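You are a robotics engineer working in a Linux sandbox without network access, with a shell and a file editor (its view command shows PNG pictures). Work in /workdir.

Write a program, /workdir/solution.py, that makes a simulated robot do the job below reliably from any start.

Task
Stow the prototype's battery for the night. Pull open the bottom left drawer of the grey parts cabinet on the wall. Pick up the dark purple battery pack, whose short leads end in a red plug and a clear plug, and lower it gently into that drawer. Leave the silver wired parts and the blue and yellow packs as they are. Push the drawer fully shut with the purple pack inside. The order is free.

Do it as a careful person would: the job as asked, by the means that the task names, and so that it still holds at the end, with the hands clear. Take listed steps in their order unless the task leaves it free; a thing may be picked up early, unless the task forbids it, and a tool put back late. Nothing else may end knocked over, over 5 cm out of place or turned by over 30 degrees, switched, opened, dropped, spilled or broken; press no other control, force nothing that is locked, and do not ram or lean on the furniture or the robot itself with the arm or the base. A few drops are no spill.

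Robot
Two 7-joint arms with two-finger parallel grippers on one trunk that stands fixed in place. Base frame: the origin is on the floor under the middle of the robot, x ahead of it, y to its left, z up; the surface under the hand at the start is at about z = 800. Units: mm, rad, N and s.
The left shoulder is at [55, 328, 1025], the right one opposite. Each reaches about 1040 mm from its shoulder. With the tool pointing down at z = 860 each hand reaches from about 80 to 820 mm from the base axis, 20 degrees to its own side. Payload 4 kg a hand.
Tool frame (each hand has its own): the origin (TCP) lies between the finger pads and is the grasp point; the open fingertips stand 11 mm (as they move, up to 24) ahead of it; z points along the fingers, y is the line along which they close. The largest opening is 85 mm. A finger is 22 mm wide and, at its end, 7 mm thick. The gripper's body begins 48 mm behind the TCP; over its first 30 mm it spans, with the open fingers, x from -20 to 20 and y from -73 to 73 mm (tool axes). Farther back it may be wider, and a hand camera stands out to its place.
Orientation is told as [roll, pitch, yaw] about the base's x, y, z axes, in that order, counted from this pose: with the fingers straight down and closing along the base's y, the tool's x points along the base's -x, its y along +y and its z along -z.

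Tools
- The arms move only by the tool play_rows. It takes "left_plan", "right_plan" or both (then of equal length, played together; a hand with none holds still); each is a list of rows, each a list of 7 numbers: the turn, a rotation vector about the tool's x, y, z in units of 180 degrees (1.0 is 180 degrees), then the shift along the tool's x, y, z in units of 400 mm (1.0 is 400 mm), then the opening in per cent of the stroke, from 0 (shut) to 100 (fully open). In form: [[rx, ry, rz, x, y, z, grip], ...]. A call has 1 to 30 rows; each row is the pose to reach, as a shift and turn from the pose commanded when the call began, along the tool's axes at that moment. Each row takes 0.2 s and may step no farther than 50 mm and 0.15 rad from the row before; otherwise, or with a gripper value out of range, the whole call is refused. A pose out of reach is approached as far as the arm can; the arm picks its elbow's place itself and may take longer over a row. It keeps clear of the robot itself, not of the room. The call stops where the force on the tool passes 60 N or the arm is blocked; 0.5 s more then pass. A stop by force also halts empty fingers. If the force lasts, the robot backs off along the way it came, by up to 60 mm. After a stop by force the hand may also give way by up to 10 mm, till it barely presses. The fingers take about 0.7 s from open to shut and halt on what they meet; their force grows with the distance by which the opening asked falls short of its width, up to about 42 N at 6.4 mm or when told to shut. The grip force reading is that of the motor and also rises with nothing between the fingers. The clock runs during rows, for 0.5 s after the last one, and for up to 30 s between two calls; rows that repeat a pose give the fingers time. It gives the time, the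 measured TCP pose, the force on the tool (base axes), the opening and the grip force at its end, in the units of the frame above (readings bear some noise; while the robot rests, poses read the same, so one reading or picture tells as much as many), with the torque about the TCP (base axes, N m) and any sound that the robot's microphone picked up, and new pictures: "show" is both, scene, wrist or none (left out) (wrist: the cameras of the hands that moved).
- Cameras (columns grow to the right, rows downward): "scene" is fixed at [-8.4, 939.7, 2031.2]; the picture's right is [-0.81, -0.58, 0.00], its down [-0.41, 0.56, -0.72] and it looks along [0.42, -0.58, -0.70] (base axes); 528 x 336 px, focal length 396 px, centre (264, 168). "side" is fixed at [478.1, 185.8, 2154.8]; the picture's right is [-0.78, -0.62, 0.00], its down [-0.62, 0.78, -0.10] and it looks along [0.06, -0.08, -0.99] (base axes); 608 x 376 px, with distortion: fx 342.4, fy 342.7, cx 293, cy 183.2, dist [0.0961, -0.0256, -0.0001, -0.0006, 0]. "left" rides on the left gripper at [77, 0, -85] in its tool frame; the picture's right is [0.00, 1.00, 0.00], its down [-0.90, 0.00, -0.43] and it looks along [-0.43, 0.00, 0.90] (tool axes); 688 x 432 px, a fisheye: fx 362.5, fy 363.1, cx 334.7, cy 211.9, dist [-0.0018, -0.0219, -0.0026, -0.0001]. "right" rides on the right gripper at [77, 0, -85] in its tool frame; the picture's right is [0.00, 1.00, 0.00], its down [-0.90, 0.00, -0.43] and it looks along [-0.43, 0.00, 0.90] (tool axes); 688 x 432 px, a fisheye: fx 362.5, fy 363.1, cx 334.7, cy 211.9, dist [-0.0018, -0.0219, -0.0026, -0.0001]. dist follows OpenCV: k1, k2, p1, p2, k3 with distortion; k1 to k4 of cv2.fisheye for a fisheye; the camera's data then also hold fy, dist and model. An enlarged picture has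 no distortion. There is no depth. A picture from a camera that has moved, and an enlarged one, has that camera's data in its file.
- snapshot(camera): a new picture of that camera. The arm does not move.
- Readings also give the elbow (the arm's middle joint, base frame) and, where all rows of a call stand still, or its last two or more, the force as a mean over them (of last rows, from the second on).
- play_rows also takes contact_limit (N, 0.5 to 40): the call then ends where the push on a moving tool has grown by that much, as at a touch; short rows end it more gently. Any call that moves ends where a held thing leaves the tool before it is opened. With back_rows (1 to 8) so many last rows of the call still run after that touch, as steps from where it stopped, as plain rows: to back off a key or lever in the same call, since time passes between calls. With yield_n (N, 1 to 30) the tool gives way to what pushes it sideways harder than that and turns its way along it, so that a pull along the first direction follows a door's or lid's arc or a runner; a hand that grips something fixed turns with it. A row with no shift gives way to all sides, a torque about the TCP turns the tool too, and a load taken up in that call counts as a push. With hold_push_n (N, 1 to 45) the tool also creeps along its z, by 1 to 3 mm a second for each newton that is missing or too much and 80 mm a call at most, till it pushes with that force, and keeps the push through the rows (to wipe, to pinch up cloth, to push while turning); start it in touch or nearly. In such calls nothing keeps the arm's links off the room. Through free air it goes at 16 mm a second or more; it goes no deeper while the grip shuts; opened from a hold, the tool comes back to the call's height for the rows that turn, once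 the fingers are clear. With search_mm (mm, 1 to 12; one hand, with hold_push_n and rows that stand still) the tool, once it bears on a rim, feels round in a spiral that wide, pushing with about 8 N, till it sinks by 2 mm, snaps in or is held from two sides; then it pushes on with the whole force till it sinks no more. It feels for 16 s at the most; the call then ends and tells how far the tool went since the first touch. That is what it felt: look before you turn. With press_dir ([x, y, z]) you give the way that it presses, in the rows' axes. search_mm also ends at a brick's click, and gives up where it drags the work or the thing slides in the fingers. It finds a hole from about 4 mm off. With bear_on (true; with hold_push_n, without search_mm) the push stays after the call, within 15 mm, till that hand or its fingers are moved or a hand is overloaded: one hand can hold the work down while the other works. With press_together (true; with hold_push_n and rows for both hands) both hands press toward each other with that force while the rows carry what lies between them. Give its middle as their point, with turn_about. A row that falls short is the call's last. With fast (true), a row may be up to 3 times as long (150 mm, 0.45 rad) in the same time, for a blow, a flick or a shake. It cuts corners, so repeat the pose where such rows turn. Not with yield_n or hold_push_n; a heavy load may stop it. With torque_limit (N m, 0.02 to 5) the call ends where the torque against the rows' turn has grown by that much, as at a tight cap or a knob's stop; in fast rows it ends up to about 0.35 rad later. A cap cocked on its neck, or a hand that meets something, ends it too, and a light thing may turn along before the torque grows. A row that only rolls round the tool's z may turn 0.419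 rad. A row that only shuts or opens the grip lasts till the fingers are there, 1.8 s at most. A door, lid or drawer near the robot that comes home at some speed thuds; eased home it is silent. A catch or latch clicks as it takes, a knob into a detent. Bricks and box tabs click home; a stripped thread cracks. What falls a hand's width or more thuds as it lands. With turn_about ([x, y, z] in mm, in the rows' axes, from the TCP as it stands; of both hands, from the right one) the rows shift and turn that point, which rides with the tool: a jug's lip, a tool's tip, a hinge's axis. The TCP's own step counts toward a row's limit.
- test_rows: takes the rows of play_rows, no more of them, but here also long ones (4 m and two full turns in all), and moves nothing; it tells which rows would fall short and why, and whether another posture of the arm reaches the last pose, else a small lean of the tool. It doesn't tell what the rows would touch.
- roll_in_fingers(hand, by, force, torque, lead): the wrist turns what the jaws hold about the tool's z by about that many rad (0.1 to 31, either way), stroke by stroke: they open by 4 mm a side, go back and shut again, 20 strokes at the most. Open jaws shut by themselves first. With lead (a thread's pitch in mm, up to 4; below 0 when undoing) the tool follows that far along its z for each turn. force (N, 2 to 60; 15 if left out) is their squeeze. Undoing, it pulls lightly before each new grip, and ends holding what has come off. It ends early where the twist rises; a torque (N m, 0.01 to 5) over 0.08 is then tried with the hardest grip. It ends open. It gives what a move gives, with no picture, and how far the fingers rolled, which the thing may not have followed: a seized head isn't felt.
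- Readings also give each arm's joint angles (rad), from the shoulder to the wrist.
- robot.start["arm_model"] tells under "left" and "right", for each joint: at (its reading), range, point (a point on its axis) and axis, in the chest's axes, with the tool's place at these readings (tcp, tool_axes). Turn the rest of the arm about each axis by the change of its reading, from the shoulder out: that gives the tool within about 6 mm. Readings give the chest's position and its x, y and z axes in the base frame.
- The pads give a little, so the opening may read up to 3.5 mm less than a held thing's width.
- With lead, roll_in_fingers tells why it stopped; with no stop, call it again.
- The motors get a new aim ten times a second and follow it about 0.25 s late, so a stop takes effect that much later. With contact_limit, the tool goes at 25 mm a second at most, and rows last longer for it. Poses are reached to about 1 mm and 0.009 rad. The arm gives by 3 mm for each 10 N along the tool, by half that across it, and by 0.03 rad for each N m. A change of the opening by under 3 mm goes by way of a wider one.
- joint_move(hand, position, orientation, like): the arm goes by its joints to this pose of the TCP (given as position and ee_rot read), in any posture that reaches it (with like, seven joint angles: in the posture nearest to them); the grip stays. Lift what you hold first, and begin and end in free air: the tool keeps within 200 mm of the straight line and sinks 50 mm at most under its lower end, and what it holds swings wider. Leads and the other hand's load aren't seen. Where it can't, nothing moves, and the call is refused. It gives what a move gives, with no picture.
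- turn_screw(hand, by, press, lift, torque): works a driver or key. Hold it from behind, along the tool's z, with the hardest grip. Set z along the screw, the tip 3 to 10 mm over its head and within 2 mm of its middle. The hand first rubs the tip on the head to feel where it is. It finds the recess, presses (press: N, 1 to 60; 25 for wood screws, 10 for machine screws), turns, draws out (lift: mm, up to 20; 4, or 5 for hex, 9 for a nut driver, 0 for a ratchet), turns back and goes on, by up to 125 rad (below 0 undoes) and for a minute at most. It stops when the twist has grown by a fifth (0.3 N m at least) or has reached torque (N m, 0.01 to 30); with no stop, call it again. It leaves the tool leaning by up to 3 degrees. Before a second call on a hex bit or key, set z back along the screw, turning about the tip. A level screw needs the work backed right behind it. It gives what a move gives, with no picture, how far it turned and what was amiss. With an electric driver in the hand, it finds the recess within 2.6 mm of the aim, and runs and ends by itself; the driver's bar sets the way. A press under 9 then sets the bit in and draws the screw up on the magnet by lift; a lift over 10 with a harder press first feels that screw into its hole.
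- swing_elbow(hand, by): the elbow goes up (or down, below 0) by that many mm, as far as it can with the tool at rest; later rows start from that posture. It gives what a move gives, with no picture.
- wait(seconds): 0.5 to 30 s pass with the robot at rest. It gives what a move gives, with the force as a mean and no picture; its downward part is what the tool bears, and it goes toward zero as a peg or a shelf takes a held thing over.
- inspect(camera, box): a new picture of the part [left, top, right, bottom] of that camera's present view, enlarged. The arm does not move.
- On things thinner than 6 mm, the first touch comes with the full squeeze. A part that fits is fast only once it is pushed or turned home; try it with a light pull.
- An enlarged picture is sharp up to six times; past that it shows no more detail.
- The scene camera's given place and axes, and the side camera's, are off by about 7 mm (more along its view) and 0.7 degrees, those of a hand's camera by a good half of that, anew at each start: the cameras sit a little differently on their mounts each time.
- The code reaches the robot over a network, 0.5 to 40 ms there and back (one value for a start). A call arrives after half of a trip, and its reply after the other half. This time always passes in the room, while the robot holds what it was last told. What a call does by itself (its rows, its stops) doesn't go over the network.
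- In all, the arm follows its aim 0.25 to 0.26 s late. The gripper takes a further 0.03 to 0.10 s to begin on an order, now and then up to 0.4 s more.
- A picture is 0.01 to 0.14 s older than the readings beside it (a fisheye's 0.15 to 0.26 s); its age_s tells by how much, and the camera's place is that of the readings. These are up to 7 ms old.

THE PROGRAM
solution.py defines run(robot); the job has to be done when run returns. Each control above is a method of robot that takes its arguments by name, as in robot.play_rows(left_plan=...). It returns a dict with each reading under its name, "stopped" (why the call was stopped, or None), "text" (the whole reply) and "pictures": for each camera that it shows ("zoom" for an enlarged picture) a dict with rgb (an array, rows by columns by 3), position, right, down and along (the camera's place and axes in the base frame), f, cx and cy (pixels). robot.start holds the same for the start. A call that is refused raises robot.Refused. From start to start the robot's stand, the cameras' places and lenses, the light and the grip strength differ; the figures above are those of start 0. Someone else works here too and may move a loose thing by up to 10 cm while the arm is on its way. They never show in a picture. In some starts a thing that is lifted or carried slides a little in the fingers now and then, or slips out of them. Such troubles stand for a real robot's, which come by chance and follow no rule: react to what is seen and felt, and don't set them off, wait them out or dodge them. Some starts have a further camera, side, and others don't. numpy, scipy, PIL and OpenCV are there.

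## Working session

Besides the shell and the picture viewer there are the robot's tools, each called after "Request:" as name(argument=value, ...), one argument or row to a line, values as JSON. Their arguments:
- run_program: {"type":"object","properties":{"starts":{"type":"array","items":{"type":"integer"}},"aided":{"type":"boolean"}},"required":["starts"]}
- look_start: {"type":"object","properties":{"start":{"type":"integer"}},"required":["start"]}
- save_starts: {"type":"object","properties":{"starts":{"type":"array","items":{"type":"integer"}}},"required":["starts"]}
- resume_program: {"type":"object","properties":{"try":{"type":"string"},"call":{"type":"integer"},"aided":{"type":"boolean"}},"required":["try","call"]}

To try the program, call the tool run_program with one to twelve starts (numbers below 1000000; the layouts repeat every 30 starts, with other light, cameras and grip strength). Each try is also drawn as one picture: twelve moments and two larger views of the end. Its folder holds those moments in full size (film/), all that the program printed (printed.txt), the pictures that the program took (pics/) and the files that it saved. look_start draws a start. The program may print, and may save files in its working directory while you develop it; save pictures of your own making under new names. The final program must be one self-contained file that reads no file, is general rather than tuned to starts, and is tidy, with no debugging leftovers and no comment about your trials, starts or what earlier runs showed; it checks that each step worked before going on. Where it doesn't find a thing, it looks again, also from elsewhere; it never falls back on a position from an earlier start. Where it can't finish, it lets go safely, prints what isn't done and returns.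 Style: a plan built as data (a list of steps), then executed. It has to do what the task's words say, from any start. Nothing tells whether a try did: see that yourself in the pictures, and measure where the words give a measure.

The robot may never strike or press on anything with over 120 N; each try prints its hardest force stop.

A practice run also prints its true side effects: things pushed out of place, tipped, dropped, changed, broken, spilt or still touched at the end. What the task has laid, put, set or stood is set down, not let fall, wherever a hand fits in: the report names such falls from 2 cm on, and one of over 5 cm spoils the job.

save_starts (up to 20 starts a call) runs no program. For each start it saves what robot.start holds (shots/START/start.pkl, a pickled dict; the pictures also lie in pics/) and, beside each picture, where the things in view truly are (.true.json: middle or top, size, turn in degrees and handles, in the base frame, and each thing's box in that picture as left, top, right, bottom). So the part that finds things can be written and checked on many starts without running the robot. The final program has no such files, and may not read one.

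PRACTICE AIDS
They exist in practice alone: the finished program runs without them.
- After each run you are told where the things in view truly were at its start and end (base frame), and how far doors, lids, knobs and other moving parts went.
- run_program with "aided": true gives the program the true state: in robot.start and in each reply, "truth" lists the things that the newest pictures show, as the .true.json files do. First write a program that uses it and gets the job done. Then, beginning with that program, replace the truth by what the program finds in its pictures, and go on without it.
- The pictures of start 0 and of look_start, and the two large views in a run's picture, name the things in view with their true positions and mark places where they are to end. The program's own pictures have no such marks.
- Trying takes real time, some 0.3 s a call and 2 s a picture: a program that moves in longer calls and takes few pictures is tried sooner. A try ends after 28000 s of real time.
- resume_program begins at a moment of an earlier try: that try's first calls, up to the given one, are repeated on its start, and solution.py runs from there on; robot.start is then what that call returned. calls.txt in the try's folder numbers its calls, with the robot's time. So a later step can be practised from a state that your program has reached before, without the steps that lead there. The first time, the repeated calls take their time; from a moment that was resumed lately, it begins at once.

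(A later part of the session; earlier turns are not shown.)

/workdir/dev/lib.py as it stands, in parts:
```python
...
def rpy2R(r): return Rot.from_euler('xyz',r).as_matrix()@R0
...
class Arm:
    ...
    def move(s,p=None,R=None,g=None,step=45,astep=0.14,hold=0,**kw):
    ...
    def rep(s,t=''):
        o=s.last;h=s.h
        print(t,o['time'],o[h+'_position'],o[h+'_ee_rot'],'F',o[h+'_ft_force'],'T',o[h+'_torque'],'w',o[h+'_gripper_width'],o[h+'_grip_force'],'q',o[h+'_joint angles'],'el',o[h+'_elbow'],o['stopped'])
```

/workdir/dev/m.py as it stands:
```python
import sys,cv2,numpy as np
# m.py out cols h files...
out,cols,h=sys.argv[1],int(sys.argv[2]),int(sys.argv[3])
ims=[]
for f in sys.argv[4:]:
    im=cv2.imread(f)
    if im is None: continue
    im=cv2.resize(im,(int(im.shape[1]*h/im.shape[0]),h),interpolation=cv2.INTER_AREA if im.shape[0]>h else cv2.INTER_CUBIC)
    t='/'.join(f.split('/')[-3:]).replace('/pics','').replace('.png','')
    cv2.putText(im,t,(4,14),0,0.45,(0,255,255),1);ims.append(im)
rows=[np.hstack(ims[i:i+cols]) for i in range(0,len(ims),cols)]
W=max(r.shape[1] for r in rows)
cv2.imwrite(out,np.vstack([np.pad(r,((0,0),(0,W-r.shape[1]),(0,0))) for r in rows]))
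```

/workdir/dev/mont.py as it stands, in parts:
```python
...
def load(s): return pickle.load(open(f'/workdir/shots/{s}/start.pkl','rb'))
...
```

View /workdir/view/a.png

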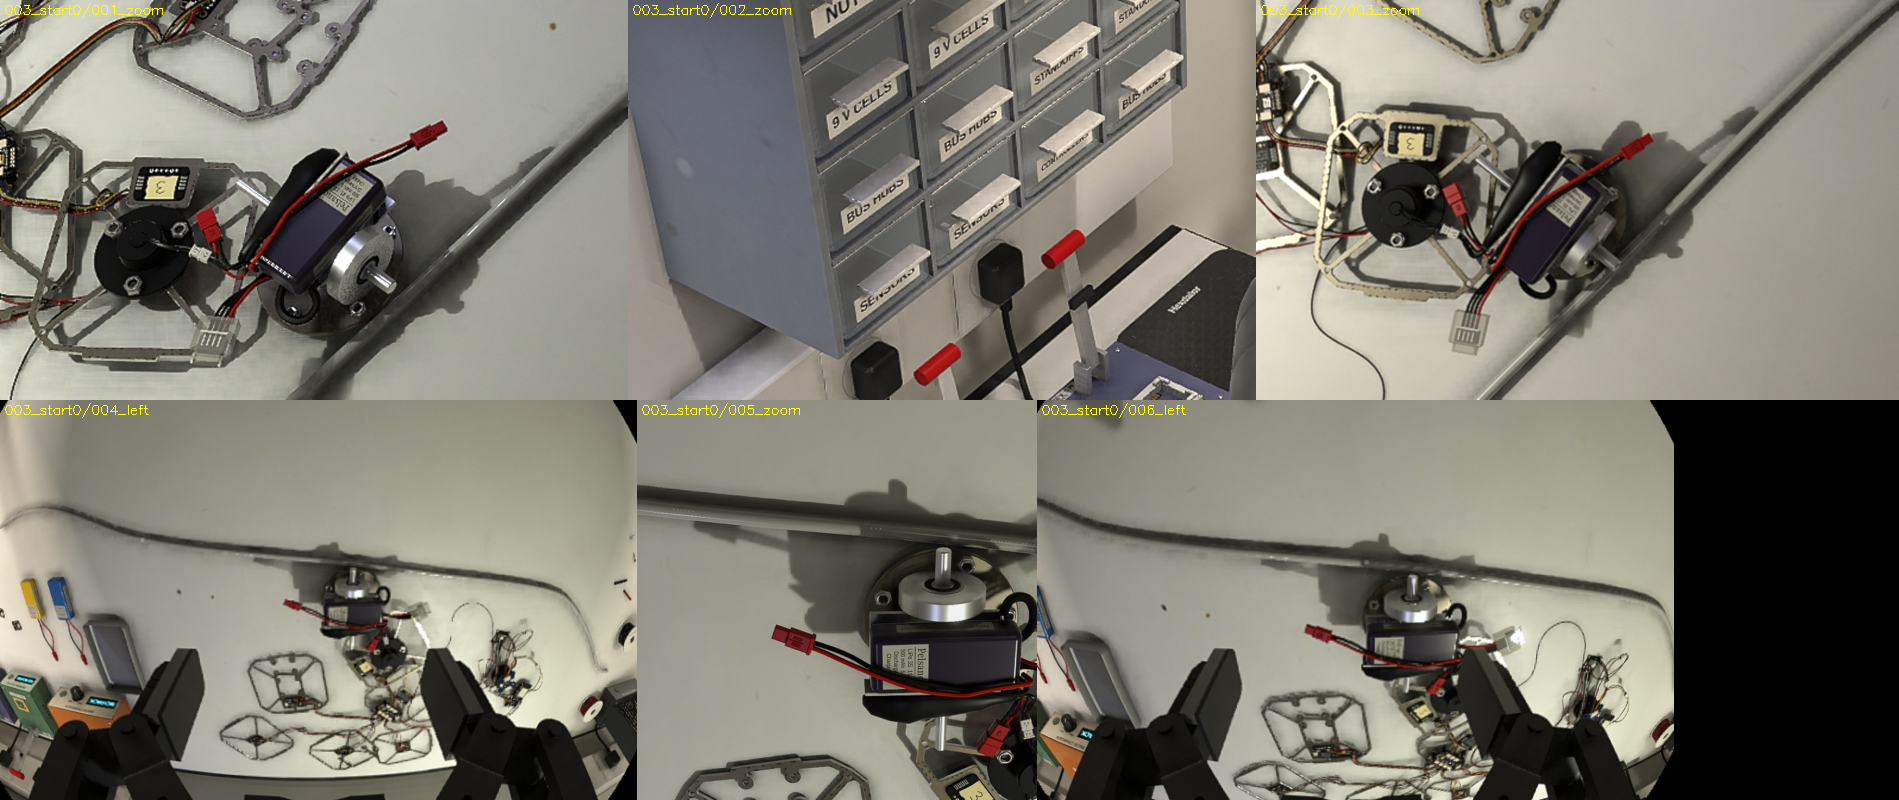

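View /workdir/view/b.png

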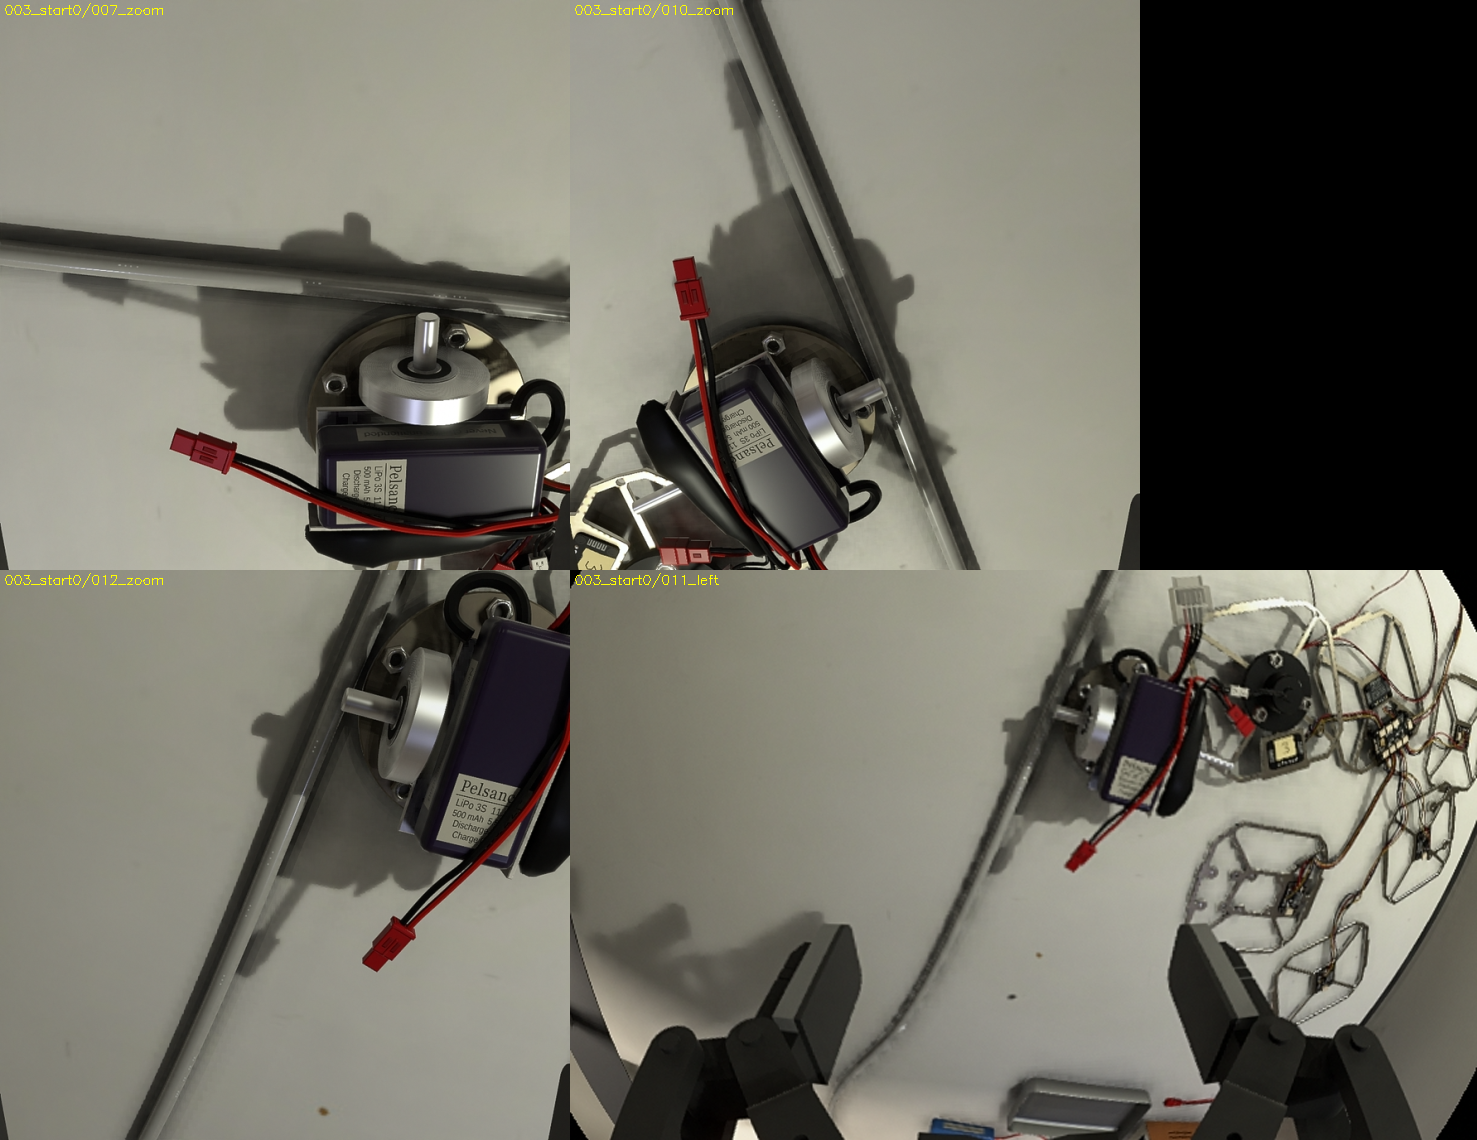

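View /workdir/view/c.png

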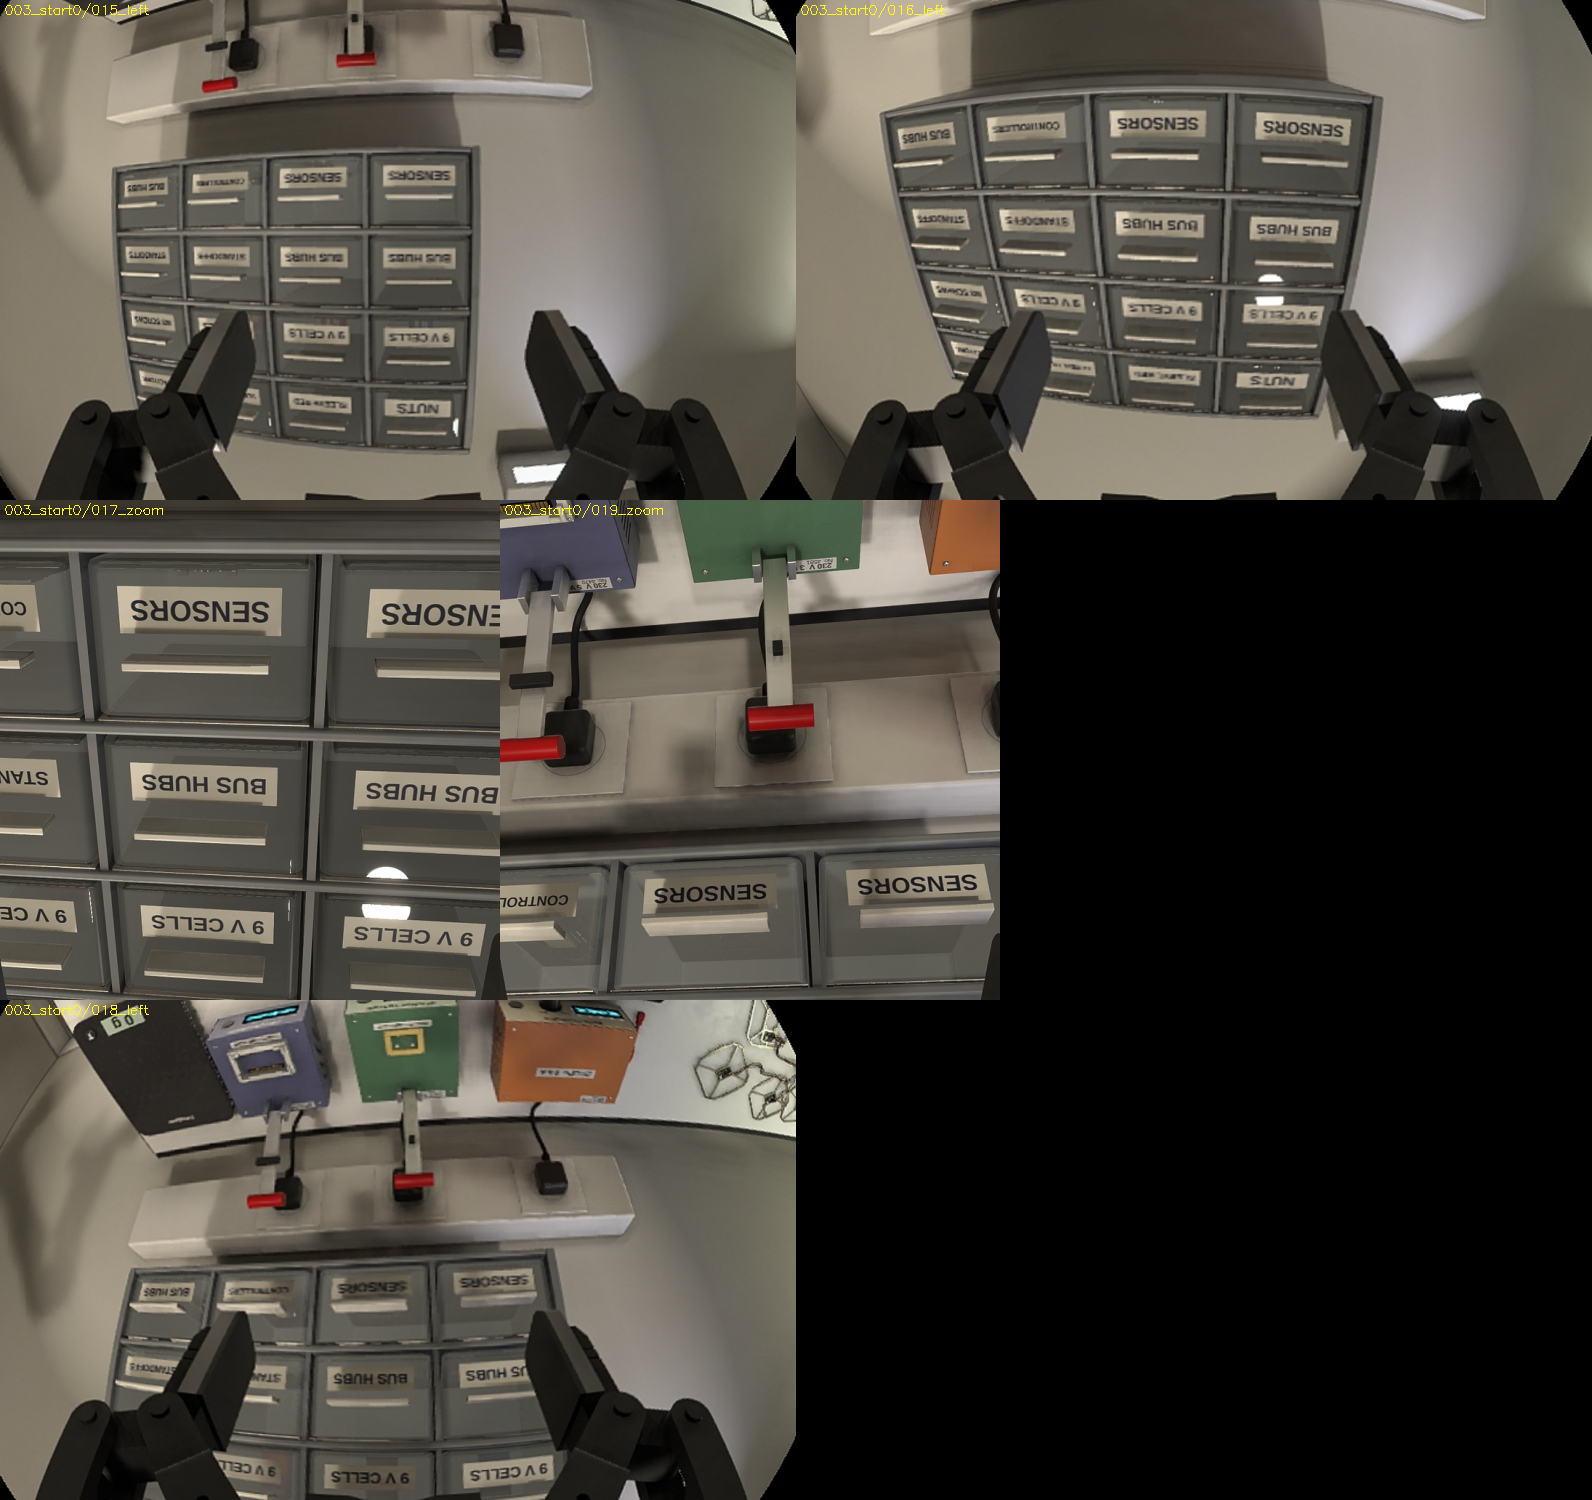

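```bash
cd /workdir; cat > dev/kin.py <<'E'
class Kin:
    def __init__(s,start,hand):
        m=start['arm_model'][hand]
        C=np.array(start['chest axes'],float).T;c=np.array(start['chest position'],float)
        s.at=np.array(m['at']);s.lo,s.hi=np.array(m['range']).T
        s.pt=np.array(m['point'])@C.T+c;s.ax=np.array(m['axis'])@C.T;s.ax/=np.linalg.norm(s.ax,axis=1)[:,None]
        s.tcp=C@np.array(m['tcp'])+c;s.R=Rot.from_matrix(C@np.array(m['tool_axes']).T).as_matrix()
    def fk(s,q):
        R=np.eye(3);t=np.zeros(3);P=[];A=[]
        Rs=Rot.from_rotvec(s.ax*(np.array(q)-s.at)[:,None]).as_matrix()
        for i in range(7):
            P.append(R@s.pt[i]+t);A.append(R@s.ax[i])
            t=t+R@(s.pt[i]-Rs[i]@s.pt[i]);R=R@Rs[i]
        return R@s.tcp+t,R@s.R,np.array(P),np.array(A)
    def ik(s,p,R,q,it=80):
        q=np.array(q,float)
        for _ in range(it):
            a,B,P,A=s.fk(q)
            e=np.r_[(p-a)/300,Rot.from_matrix(R@B.T).as_rotvec()]
            if np.linalg.norm(e)<1e-3:return q
            J=np.vstack([np.cross(A,a-P).T/300,A.T])
            d=J.T@np.linalg.solve(J@J.T+0.003*np.eye(6),e)
            q=np.clip(q+d*min(1,0.4/np.abs(d).max()),s.lo+.03,s.hi-.03)
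        return None
E
cat > dev/t1.py <<'E'
exec(open('dev/lib.py').read());exec(open('dev/kin.py').read())
np.set_printoptions(precision=2,suppress=True,linewidth=150)
seen=set()
for s in range(30):
    d=pickle.load(open(f'shots/{s}/start.pkl','rb'))
    k=tuple(np.round(d['left_joint angles']+d['right_joint angles'],1))
    if k not in seen: seen.add(k);print(s,d['left_joint angles'],d['left_elbow'],d['right_joint angles'],d['right_elbow'])
d=pickle.load(open(f'shots/0/start.pkl','rb'))
K=Kin(d,'left');print(K.fk([-3.063, -0.925, -1.499, 1.082, -1.007, 1.909, -2.014])[0])
rng=np.random.default_rng(0)
def sols(K,p,R,n=40):
    out=[]
    for i in range(n):
        q=K.ik(np.array(p,float),R,rng.uniform(K.lo,K.hi)*.8)
        if q is not None: out.append(q)
    return out
def show(n,K,p,R):
    S=sols(K,p,R);S.sort(key=lambda q:-K.fk(q)[2][3][2])
    print(n,len(S))
    for q in S[:7]:print('   ',q,K.fk(q)[2][3])
show('pick',K,[619,605,855],rpy2R([0,0,0]))
show('pick180',K,[619,605,855],rpy2R([0,0,np.pi]))
for t in (25,30,35,40,45):
    R=Rot.from_euler('y',-t,degrees=True).as_matrix()@rpy2R([0,0,np.pi])
    show(f'place{t}',K,[815,76,1110],R)
KR=Kin(d,'right')
for r in (90,-90):
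    R=rpy2R([0,-np.pi/2,0])@Rot.from_euler('z',r,degrees=True).as_matrix();print(R[:,0])
    show('handle',KR,[855,76,1104],R);show('handle open',KR,[700,76,1104],R)
E
python3 dev/t1.py
```

```text
0 [-1.906, -0.367, -1.346, 1.567, -0.36, 1.653, -2.597] [103.0, 176.8, 1414.9] [-1.227, 0.44, -1.775, 1.567, 0.433, 1.66, 2.615] [104.7, -497.6, 1410.2]
1 [-1.868, -0.283, -1.426, 1.567, -0.281, 1.614, -2.705] [86.6, 207.9, 1427.5] [-1.227, 0.44, -1.775, 1.567, 0.433, 1.66, 2.615] [102.8, -496.1, 1406.1]
2 [1.904, -0.581, 1.161, 1.62, 0.538, 1.751, 2.433] [141.1, 541.3, 1383.4] [1.82, -0.483, 1.223, 1.621, 0.456, 1.684, 2.56] [118.2, -512.0, 1403.8]
3 [-1.887, -0.328, -1.384, 1.567, -0.321, 1.634, -2.649] [93.0, 193.9, 1420.8] [-1.227, 0.44, -1.775, 1.567, 0.433, 1.66, 2.615] [105.7, -498.4, 1409.7]
5 [-1.908, -0.372, -1.342, 1.569, -0.365, 1.655, -2.59] [105.6, 175.6, 1416.1] [1.82, -0.483, 1.223, 1.621, 0.456, 1.684, 2.56] [117.4, -512.4, 1399.8]
7 [1.976, -0.663, 1.101, 1.62, 0.6, 1.813, 2.328] [167.2, 561.3, 1357.9] [1.82, -0.483, 1.223, 1.621, 0.456, 1.684, 2.56] [114.2, -511.2, 1400.8]
10 [-1.857, -0.248, -1.464, 1.567, -0.246, 1.6, -2.752] [81.6, 220.9, 1428.9] [1.826, -0.489, 1.22, 1.621, 0.461, 1.688, 2.552] [116.0, -514.5, 1400.8]
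11 [1.871, -0.543, 1.185, 1.62, 0.506, 1.723, 2.484] [132.8, 529.0, 1390.2] [-1.227, 0.44, -1.775, 1.567, 0.433, 1.66, 2.615] [108.4, -498.7, 1407.8]
23 [-1.895, -0.342, -1.37, 1.569, -0.337, 1.641, -2.63] [95.9, 187.0, 1417.5] [1.82, -0.483, 1.223, 1.621, 0.456, 1.684, 2.56] [115.8, -508.7, 1402.7]
28 [-1.091, 0.642, -1.948, 1.569, 0.607, 1.794, 2.354] [161.1, 553.6, 1363.3] [1.826, -0.489, 1.22, 1.621, 0.461, 1.688, 2.552] [118.0, -514.9, 1398.5]
29 [-1.115, 0.606, -1.916, 1.567, 0.578, 1.768, 2.4] [150.3, 547.1, 1374.6] [-1.227, 0.44, -1.775, 1.567, 0.433, 1.66, 2.615] [104.9, -499.9, 1408.4]
[ 529.73  560.24 1063.19]
pick 29
    [-0.4   0.91  0.14  1.05  3.02 -1.19  0.53] [ 364.25  463.84 1282.8 ]
    [ 2.56 -0.91  2.95  1.06  0.16  1.18 -2.74] [ 348.2   497.09 1282.49]
    [-0.52  0.92 -0.14  1.05 -3.02 -1.19  0.39] [ 346.99  499.6  1281.58]
    [-0.52  0.92 -0.14  1.05 -3.02 -1.19  0.39] [ 346.98  499.6  1281.58]
    [-0.52  0.92 -0.14  1.05 -3.02 -1.19  0.39] [ 346.98  499.62 1281.57]
    [-0.52  0.92 -0.14  1.05 -3.02 -1.19  0.39] [ 346.97  499.63 1281.57]
    [-0.52  0.92 -0.14  1.05 -3.02 -1.19  0.39] [ 346.97  499.63 1281.57]
pick180 26
    [-0.52  0.92 -0.14  1.04 -3.02 -1.19 -2.75] [ 346.97  499.68 1281.54]
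    [-0.52  0.92 -0.14  1.04 -3.02 -1.19 -2.75] [ 346.97  499.69 1281.54]
    [-0.31  0.92  0.34  1.06 -0.28  1.21  0.63] [ 377.57  438.76 1278.51]
    [-0.62  0.95 -0.39  1.04  0.33  1.21  0.27] [ 332.67  533.2  1272.67]
    [-0.25  0.94  0.49  1.06 -0.42  1.23  0.7 ] [ 388.91  419.36 1271.55]
    [-0.64  0.95 -0.43  1.04  0.37  1.22  0.25] [ 330.38  538.52 1270.76]
    [-0.22  0.95  0.56  1.07 -0.47  1.25  0.73] [ 394.07  410.92 1267.5 ]
place25 0
place30 0
place35 22
    [ 0.43  0.88  0.09  0.46 -2.98 -1.23  2.74] [ 356.65  198.42 1292.53]
    [ 0.44  0.88  0.14  0.46 -3.02 -1.23  2.75] [ 355.46  195.64 1292.47]
    [ 0.46  0.88  0.21  0.47  0.05  1.23 -0.37] [ 353.32  190.84 1292.38]
    [-2.74 -0.88 -3.02  0.46 -3.02 -1.23  2.78] [ 351.86  186.21 1292.14]
    [ 0.49  0.88  0.34  0.47 -0.07  1.23 -0.34] [ 350.18  181.91 1291.01]
    [ 0.5   0.88  0.39  0.47  3.02 -1.23  2.81] [ 349.48  178.03 1289.59]
    [ 0.52  0.89  0.48  0.48 -0.2   1.24 -0.31] [ 347.47  172.1  1288.31]
place40 17
    [ 0.4   0.79 -0.08  0.7   0.39  1.03 -0.53] [ 336.93  219.09 1321.47]
    [-2.69 -0.79 -2.95  0.7  -3.02 -1.    2.75] [ 321.76  183.21 1320.2 ]
    [ 0.33  0.81 -0.3   0.7  -2.55 -1.06  2.54] [ 347.7   237.44 1317.5 ]
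    [ 0.31  0.81 -0.37  0.69  0.65  1.08 -0.62] [ 351.34  242.88 1315.57]
    [ 0.61  0.81  0.57  0.72 -0.22  1.01 -0.29] [ 314.5   158.27 1312.48]
    [ 0.28  0.83 -0.48  0.69 -2.38 -1.1   2.48] [ 357.84  251.88 1311.53]
    [ 0.64  0.82  0.66  0.72 -0.3   1.02 -0.26] [ 312.69  150.04 1309.03]
place45 28
    [ 0.47  0.72  0.06  0.88 -2.79 -0.84  2.56] [ 311.31  209.3  1339.89]
    [-2.69 -0.73 -3.02  0.88 -2.87 -0.82  2.64] [ 304.19  192.12 1338.96]
    [-2.68 -0.73 -3.    0.88 -2.89 -0.82  2.65] [ 303.23  189.8  1338.67]
    [ 0.56  0.73  0.28  0.89  0.14  0.82 -0.47] [ 301.77  186.34 1337.72]
    [-2.88 -0.74  2.8   0.89  0.7   0.88 -0.7 ] [ 327.29  239.43 1337.34]
    [ 0.57  0.73  0.33  0.89  0.09  0.82 -0.45] [ 299.94  181.47 1336.86]
    [ 0.34  0.74 -0.25  0.87  0.64  0.89 -0.71] [ 328.3   240.66 1336.33]
[-0.  1. -0.]
handle 31
    [-2.43 -1.   -3.02  1.05 -1.08 -0.75  2.39] [ 318.31  -85.03 1249.93]
    [ 0.82  1.01  0.3   1.06 -1.2  -0.69  2.36] [ 306.78  -71.12 1246.57]
    [ 0.6   1.02 -0.22  1.05 -0.95 -0.92  2.53] [ 358.28 -132.61 1246.47]
    [ 0.6   1.02 -0.22  1.05  2.19  0.92 -0.61] [ 358.4  -132.64 1246.35]
    [ 0.52  1.05 -0.41  1.04  2.28  0.99 -0.54] [ 377.   -153.26 1237.75]
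    [ 0.98  1.07  0.7   1.07 -1.41 -0.49  2.26] [ 271.67  -24.18 1221.83]
    [ 0.39  1.14 -0.79  1.03  2.5   1.13 -0.38] [ 414.2  -191.32 1204.82]
handle open 28
    [ 0.89  0.78  0.    1.56 -1.05 -1.1   2.24] [ 251.98 -102.71 1322.43]
    [-2.37 -0.79  3.02  1.56 -0.98 -1.13  2.26] [ 261.06 -109.67 1322.2 ]
    [-2.37 -0.79  3.02  1.56  2.16  1.13 -0.88] [ 260.97 -109.52 1322.15]
    [ 0.82  0.79 -0.11  1.55 -1.02 -1.15  2.28] [ 267.64 -115.27 1321.23]
    [ 0.54  0.88 -0.61  1.54 -0.84 -1.4   2.47] [ 340.1  -169.13 1294.54]
    [ 1.27  0.87  0.67  1.57 -1.23 -0.73  2.04] [ 160.81  -22.97 1294.5 ]
    [ 0.51  0.9  -0.67  1.54  2.33  1.42 -0.65] [ 349.54 -175.47 1288.21]
[-0. -1. -0.]
handle 31
    [ 0.66  1.01 -0.08  1.05 -1.02 -0.86 -0.66] [ 344.   -116.29 1250.08]
    [ 0.51  1.05 -0.44  1.04  2.3   1.    2.61] [ 379.97 -156.54 1236.01]
    [ 0.51  1.05 -0.45  1.04  2.31  1.01  2.62] [ 381.22 -157.81 1235.15]
    [ 0.48  1.07 -0.52  1.04 -0.8  -1.03 -0.5 ] [ 388.12 -165.41 1230.53]
    [ 0.4   1.13 -0.76  1.03 -0.66 -1.12 -0.39] [ 411.44 -188.72 1208.16]
    [ 0.39  1.14 -0.8   1.03 -0.64 -1.13 -0.38] [ 414.55 -191.71 1204.42]
    [-2.14 -1.14 -2.26  1.04 -1.52 -0.37 -0.9 ] [ 254.42    1.62 1196.92]
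handle open 30
    [-2.37 -0.79  3.02  1.56  2.16  1.13  2.26] [ 260.89 -109.57 1322.24]
    [ 0.63  0.84 -0.44  1.54  2.23  1.31  2.4 ] [ 314.71 -151.04 1307.98]
    [1.26 0.86 0.65 1.57 1.92 0.75 2.05] [ 164.37  -26.39 1296.99]
    [ 0.51  0.91 -0.68  1.54  2.33  1.43  2.5 ] [ 351.02 -176.51 1287.19]
    [-1.85 -0.92 -2.33  1.54 -1.23 -0.62 -1.17] [ 137.38    0.23 1274.56]
    [ 1.43  0.99  1.    1.58 -1.3  -0.51 -1.22] [ 118.75   19.54 1251.93]
    [-1.75 -1.02 -2.1   1.53 -1.29 -0.45 -1.25] [ 110.25   29.27 1238.82]
```

```bash
cd /workdir; cat dev/lib.py dev/kin.py > solution.py; cat >> solution.py <<'E'
def Ry(t): return Rot.from_euler('y',t,degrees=True).as_matrix()
def Rz(t): return Rot.from_euler('z',t,degrees=True).as_matrix()
def Rx(t): return Rot.from_euler('x',t,degrees=True).as_matrix()
def run(robot):
    L=Arm(robot,'left');A=Arm(robot,'right')
    KL=Kin(robot.start,'left');KR=Kin(robot.start,'right')
    RH=rpy2R([0,-np.pi/2,0])@Rz(-90)
    def jm(a,K,p,R,q):
        q=K.ik(np.array(p,float),R,q);print('like',q)
        o=a.jm(p,R,[float(x) for x in q]);a.rep('jm');return o
    o=jm(A,KR,[720,76,1104],RH,[0.63,0.84,-0.44,1.54,-0.9,-1.31,-0.7]);print(o['text'])
    robot.snapshot(camera='right')
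    A.move([820,76,1104],g=30,show='both');A.rep()
    robot.inspect(camera='right',box=[220,150,460,350])
    A.move([853,76,1104],step=10,contact_limit=5,show='wrist');A.rep()
    A.move(g=0,hold=2);A.rep('shut')
    A.move([790,76,1104],step=10);A.rep('pull')
    o=A.move([720,76,1104],step=5,contact_limit=8,show='both');A.rep('pull');print(o['text'])
    A.move(g=30,hold=2);A.rep('open')
    A.move([650,76,1104],show='both');A.rep()
    robot.inspect(camera='scene',box=[180,90,270,160])
    robot.inspect(camera='side',box=[180,80,290,170])
    A.move([690,0,1250],Ry(45)@RH,g=100,show='wrist');A.rep()
    A.move([700,-80,1120],Rz(30)@RH,g=100,show='wrist');A.rep()
    robot.inspect(camera='right',box=[200,50,480,300])
    A.move([500,-150,1100],Rz(60)@RH,g=100,show='wrist');A.rep()
    jm(L,KL,[619,605,1000],rpy2R([0,0,0]),[-0.4,0.91,0.14,1.05,3.02-np.pi,1.19,0.53-np.pi])
    robot.snapshot(camera='left')
    L.move([640,605,900],show='wrist');L.rep()
    robot.inspect(camera='left',box=[180,100,500,330])
    L.move([660,605,900],Ry(25)@rpy2R([0,0,0]),show='wrist');L.rep()
    L.move([619,605,930],rpy2R([0,0,0.035]),show='wrist');L.rep()
    L.move([615,605,859],step=10,contact_limit=4,show='wrist');L.rep()
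    L.move(g=0,hold=2,show='wrist');L.rep('shut')
    L.move([615,605,900],step=8,show='both');L.rep()
    L.move([615,605,1000],step=20,show='both');L.rep()
    robot.inspect(camera='scene',box=[100,220,220,330])
    L.move([560,200,1050],step=30,show='both');L.rep()
    robot.snapshot(camera='right')
    robot.inspect(camera='right',box=[200,100,480,330])
E
```

```text
(no output)
```

Request:
run_program(
  starts=[0],
  aided=true,
)

```text
start 0: the program ran to its end; ended at 54 s after 30 calls; force stops 0; side effects: battery is still touched; wire is still touched; wire is still touched; wire is still touched; wire is still touched; picture: runs/004_start0/film.png
truly, at the start (base frame, mm): bottom left parts cabinet drawer middle [955.0, 76.0, 1089.0], slid to 0.0 (shut 0.0, open 125.0); purple battery pack middle [619.0, 605.0, 843.0], turned -88.0 degrees; bottom left parts cabinet drawer inside top [956.0, 76.0, 1072.0], turned -90.0 degrees; parts dish middle [600.0, -295.0, 821.0], turned -90.0 degrees; bare spare frame middle [534.0, -130.0, 801.0], turned -20.0 degrees; red battery plug middle [608.0, 541.0, 846.0], turned 162.0 degrees; blue spare pack middle [620.0, 205.0, 808.0], turned 0.0 degrees
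truly, at the end (base frame, mm): bottom left parts cabinet drawer middle [830.0, 76.0, 1089.0], slid to 124.8 (shut 0.0, open 125.0); purple battery pack middle [527.0, 200.0, 1010.0], turned -88.0 degrees; bottom left parts cabinet drawer inside top [832.0, 76.0, 1072.0], turned -90.0 degrees; black pack lead middle [532.0, 196.0, 1015.0]; red pack lead middle [534.0, 196.0, 1016.0]; black sleeved pack cable middle [513.0, 233.0, 1000.0]; red balance lead middle [531.0, 246.0, 1008.0]; red battery plug middle [523.0, 162.0, 984.0], turned 159.0 degrees; clear balance plug middle [526.0, 272.0, 1009.0], turned -150.0 degrees; blue spare pack middle [620.0, 205.0, 808.0], turned 0.0 degrees; yellow spare pack middle [620.0, 135.0, 808.0], turned 0.0 degrees; black spare pack lead middle [686.0, 199.0, 803.0]; red spare pack lead middle [686.0, 211.0, 803.0]; red spare pack lead middle [686.0, 141.0, 803.0]; black spare pack lead middle [686.0, 129.0, 803.0]; bare spare frame middle [534.0, -130.0, 801.0], turned -20.0 degrees
truly, parts that move: bottom left parts cabinet drawer slides from 0 (shut) to 125 (open) mm: 0 at the start, 0 to 124.8 on the way, 124.8 at the end; third left parts cabinet drawer slides from 0 (shut) to 125 (open) mm: 0 at the start, 0 to 0 on the way, 0 at the end; sensor tester press arm turns from 0 (shut) to 100 (open) degrees: 100 at the start, 100 to 100 on the way, 100 at the end; bottom second parts cabinet drawer slides from 0 (shut) to 125 (open) mm: 0 at the start, 0 to 0 on the way, 0 at the end; third second parts cabinet drawer slides from 0 (shut) to 125 (open) mm: 0 at the start, 0 to 0 on the way, 0 at the end; second left parts cabinet drawer slides from 0 (shut) to 125 (open) mm: 0 at the start, 0 to 0 on the way, 0 at the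 end; second second parts cabinet drawer slides from 0 (shut) to 125 (open) mm: 0 at the start, 0 to 0 on the way, 0 at the end; charger mode dial turns from -40 (shut) to 40 (open) degrees: -40 at the start, -40 to -40 on the way, -40 at the end
0.7, -0.2, -0.4] T [-0.01, 0.01, 0.0] w 25.7 0.1 q [0.7, 0.791, -0.429, 1.655, -0.967, -1.396, -0.796] el [292.3, -141.4, 1321.6] None
 27.1 [690.7, 0.4, 1247.9] [-0.782, -0.002, 1.576] F [-0.5, 0.5, 0.7] T [0.0, 0.04, 0.0] w 84.9 0.0 q [0.363, 0.691, -0.965, 0.698, -1.927, -1.445, 0.689] el [310.2, -244.0, 1352.2] None
 30.2 [700.3, -80.9, 1120.9] [-1.571, 0.003, 2.096] F [-0.4, 0.3, -1.0] T [0.01, -0.03, -0.03] w 84.9 0.0 q [-0.531, 1.086, -1.374, 2.011, -0.072, -0.894, -0.471] el [373.2, -525.4, 1226.8] None
 32.1 [498.7, -152.1, 1098.8] [-1.569, 0.001, 2.618] F [0.0, 0.5, 0.3] T [0.02, -0.03, 0.0] w 84.9 0.0 q [-1.14, 1.372, -1.66, 2.3, 0.304, -0.133, -0.513] el [221.5, -705.8, 1114.7] None
like [-0.40620043  0.82139429  0.15226849  0.75660599 -0.11125338  1.56925309
 -2.63092018]
jm 36.7 [619.1, 605.2, 999.5] [0.004, -0.001, 0.0] F [0.4, 0.0, -1.0] T [0.0, 0.0, 0.01] w 85.1 0.1 q [-0.396, 0.82, 0.18, 0.763, -0.129, 1.564, -2.621] el [343.5, 453.8, 1310.0] None
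 37.9 [640.8, 604.9, 904.2] [0.002, 0.0, 0.0] F [-0.5, 0.3, 0.9] T [0.0, 0.01, -0.02] w 85.1 0.1 q [-0.375, 0.922, 0.185, 0.866, -0.148, 1.367, -2.623] el [369.8, 459.6, 1277.3] None
 39.7 [651.2, 605.1, 901.9] [0.001, 0.216, -0.001] F [-0.1, -0.7, -0.1] T [0.05, 0.03, -0.01] w 85.1 0.0 q [-0.393, 1.306, 0.213, 0.038, -0.117, 1.997, -2.707] el [432.5, 491.0, 1134.2] None
 41.7 [605.5, 604.4, 920.9] [-0.004, -0.222, 0.031] F [-0.3, -1.0, -1.2] T [0.01, -0.06, 0.03] w 85.1 0.0 q [-0.415, 0.679, 0.194, 1.323, -0.286, 0.974, -2.477] el [298.2, 441.9, 1350.9] None
 45.1 [615.6, 605.9, 852.9] [-0.005, -0.222, 0.033] F [-0.5, 2.0, 3.8] T [0.01, 0.01, 0.03] w 85.1 0.3 q [-0.417, 0.78, 0.182, 1.368, -0.325, 0.833, -2.442] el [329.2, 455.3, 1319.9] None
shut 46.9 [617.0, 605.5, 855.8] [0.002, -0.22, 0.033] F [-2.0, -0.8, 8.6] T [0.2, 0.02, 0.02] w 63.0 39.3 q [-0.407, 0.777, 0.19, 1.363, -0.319, 0.84, -2.452] el [331.8, 453.2, 1324.6] None
 48.6 [606.3, 604.2, 891.2] [-0.007, -0.213, 0.035] F [0.4, -0.1, -0.2] T [0.02, -0.05, -0.01] w 63.1 37.5 q [-0.407, 0.717, 0.206, 1.353, -0.311, 0.92, -2.456] el [314.7, 446.0, 1340.2] None
 50.4 [584.4, 605.9, 988.2] [-0.007, -0.213, 0.035] F [1.0, 0.2, -1.5] T [0.02, -0.04, -0.01] w 63.1 37.5 q [-0.426, 0.586, 0.211, 1.264, -0.258, 1.134, -2.494] el [269.6, 432.3, 1373.4] None
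 53.8 [523.0, 200.2, 1023.1] [-0.003, -0.22, 0.037] F [-0.1, 0.3, -1.4] T [-0.02, 0.03, -0.01] w 63.2 37.4 q [1.089, 0.433, 1.129, 1.642, -0.422, 1.105, -3.065] el [151.1, 171.4, 1403.9] None
```

```bash
cd /workdir; grep -v -E "^(left|right|chest|time)" runs/004_start0/printed.txt | cut -c1-220 | head -14; grep -E "^(right hand|right joints|sound|mic)" runs/004_start0/printed.txt; ls runs/004_start0/pics/*.png | xargs -n1 basename | tr '\n' ' '
```

```text
like [ 0.60635119  0.86205645 -0.44126791  1.49140939 -0.88960882 -1.27764526
 -0.72202213]
jm 10.4 [719.7, 76.2, 1103.9] [-1.573, 0.0, 1.573] F [0.1, 0.4, 0.3] T [0.02, 0.01, -0.03] w 85.2 0.0 q [0.613, 0.86, -0.429, 1.494, -0.89, -1.272, -0.73] el [322.3, -155.9, 1300.2] None
 11.6 [818.8, 76.4, 1104.8] [-1.571, 0.0, 1.565] F [0.2, 0.2, 0.6] T [0.04, 0.03, -0.05] w 25.2 0.1 q [0.555, 0.984, -0.387, 1.178, -0.871, -1.065, -0.611] el [358.7, -151.3, 1258.9] None
 13.6 [853.3, 76.6, 1105.0] [-1.571, 0.0, 1.567] F [0.0, -0.1, 0.4] T [0.01, -0.02, -0.03] w 25.2 0.1 q [0.541, 1.038, -0.379, 1.045, -0.878, -0.984, -0.553] el [372.6, -147.5, 1239.6] None
shut 15.7 [852.9, 76.6, 1104.2] [-1.569, 0.0, 1.567] F [0.2, 0.0, 0.5] T [0.0, 0.0, -0.03] w 2.9 37.2 q [0.539, 1.038, -0.379, 1.045, -0.88, -0.984, -0.553] el [372.6, -147.5, 1239.6] None
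pull 17.7 [789.1, 76.4, 1104.2] [-1.569, 0.0, 1.569] F [-0.3, 0.8, -0.1] T [0.02, 0.04, 0.1] w 2.9 37.3 q [0.572, 0.939, -0.389, 1.283, -0.876, -1.122, -0.654] el [345.2, -151.2, 1275.3] None
STOP stopped in row 14 (right hand): the force on the tool changed by as much as was asked; the commanded pose now lies on the row's line, as far along as the tool got
pull 21.2 [728.2, 76.5, 1104.4] [-1.571, 0.0, 1.569] F [0.0, 0.7, -0.9] T [0.0, 0.1, 0.02] w 2.9 37.8 q [0.62, 0.864, -0.403, 1.466, -0.902, -1.244, -0.724] el [319.1, -148.0, 1299.7] stopped in row 14 (right hand): the 
stopped in row 14 (right hand): the force on the tool changed by as much as was asked; the commanded pose now lies on the row's line, as far along as the tool got
open 22.9 [728.2, 76.5, 1105.0] [-1.571, 0.0, 1.569] F [0.0, 0.1, -0.5] T [0.01, 0.01, 0.0] w 25.7 0.1 q [0.62, 0.862, -0.403, 1.466, -0.902, -1.244, -0.723] el [321.1, -148.8, 1300.4] None
 24.6 [650.1, 76.7, 1103.3] [-1.571, 0.0, 1.569] F [0.7, -0.2, -0.4] T [-0.01, 0.01, 0.0] w 25.7 0.1 q [0.7, 0.791, -0.429, 1.655, -0.967, -1.396, -0.796] el [292.3, -141.4, 1321.6] None
 27.1 [690.7, 0.4, 1247.9] [-0.782, -0.002, 1.576] F [-0.5, 0.5, 0.7] T [0.0, 0.04, 0.0] w 84.9 0.0 q [0.363, 0.691, -0.965, 0.698, -1.927, -1.445, 0.689] el [310.2, -244.0, 1352.2] None
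 30.2 [700.3, -80.9, 1120.9] [-1.571, 0.003, 2.096] F [-0.4, 0.3, -1.0] T [0.01, -0.03, -0.03] w 84.9 0.0 q [-0.531, 1.086, -1.374, 2.011, -0.072, -0.894, -0.471] el [373.2, -525.4, 1226.8] None
right joints allow a turn about the tool's z of: [4.014, -4.014]
000_left.png 000_right.png 000_scene.png 000_side.png 003_right.png 004_right.png 004_scene.png 005_zoom.png 006_right.png 010_right.png 010_scene.png 012_right.png 012_scene.png 013_zoom.png 014_zoom.png 015_right.png 016_right.png 018_zoom.png 019_right.png 022_left.png 023_left.png 024_zoom.png 025_left.png 026_left.png 027_left.png 029_left.png 030_left.png 030_scene.png 031_left.png 031_scene.png 032_zoom.png 033_left.png 033_scene.png 034_right.png 035_zoom.png 
```

View /workdir/runs/004_start0/film.png

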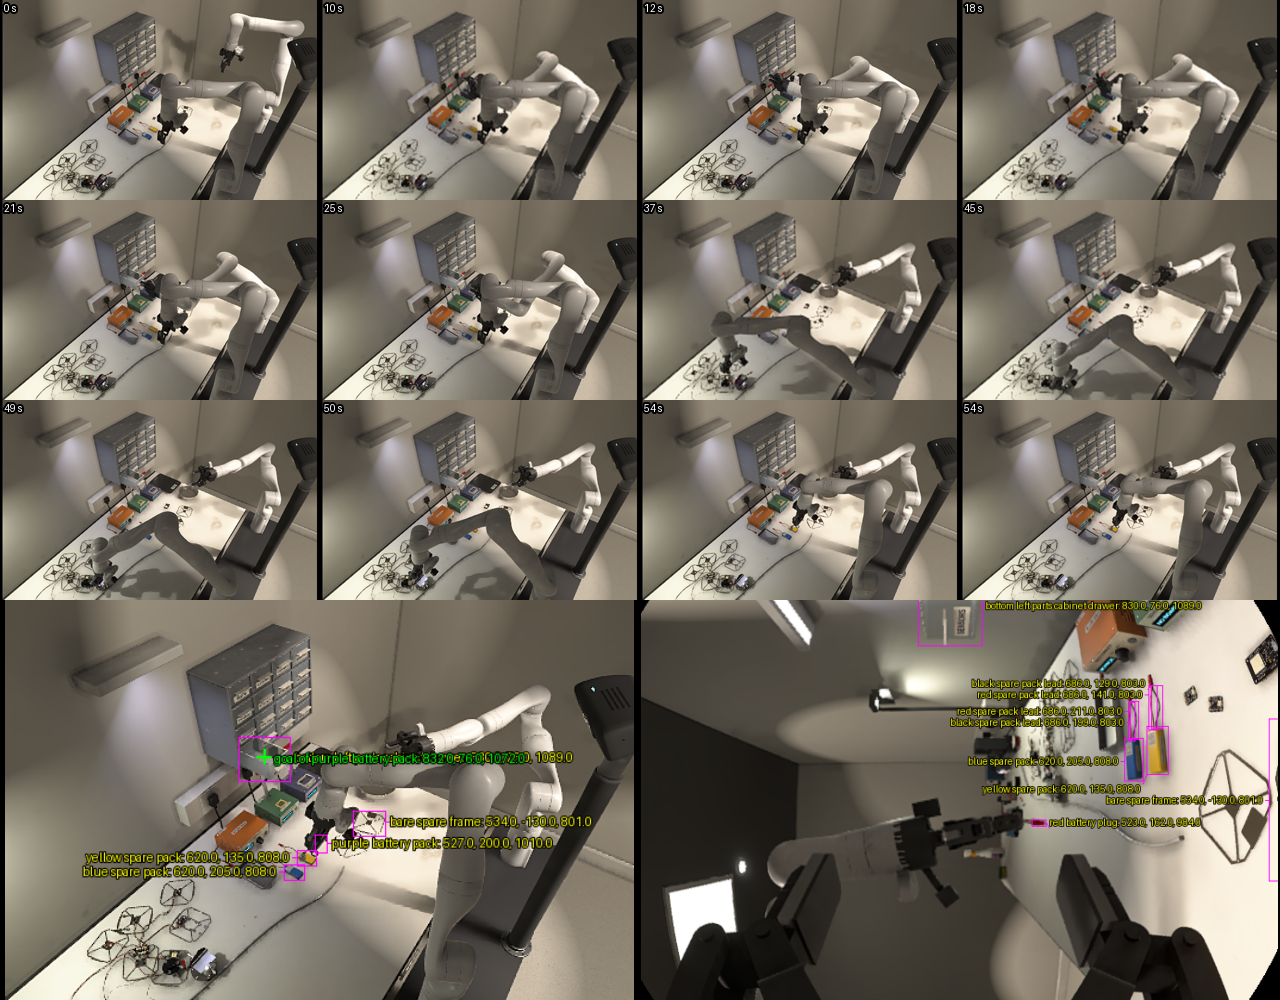

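```bash
cd /workdir; P=runs/004_start0/pics; python3 dev/m.py view/a.png 3 400 $P/003_right.png $P/004_right.png $P/005_zoom.png $P/006_right.png $P/012_right.png $P/013_zoom.png $P/015_right.png $P/016_right.png $P/018_zoom.png;  python3 dev/m.py view/b.png 3 400 $P/022_left.png $P/023_left.png $P/024_zoom.png $P/026_left.png $P/027_left.png $P/029_left.png $P/030_left.png $P/031_left.png $P/032_zoom.png $P/033_left.png $P/035_zoom.png
```

```text
(no output)
```

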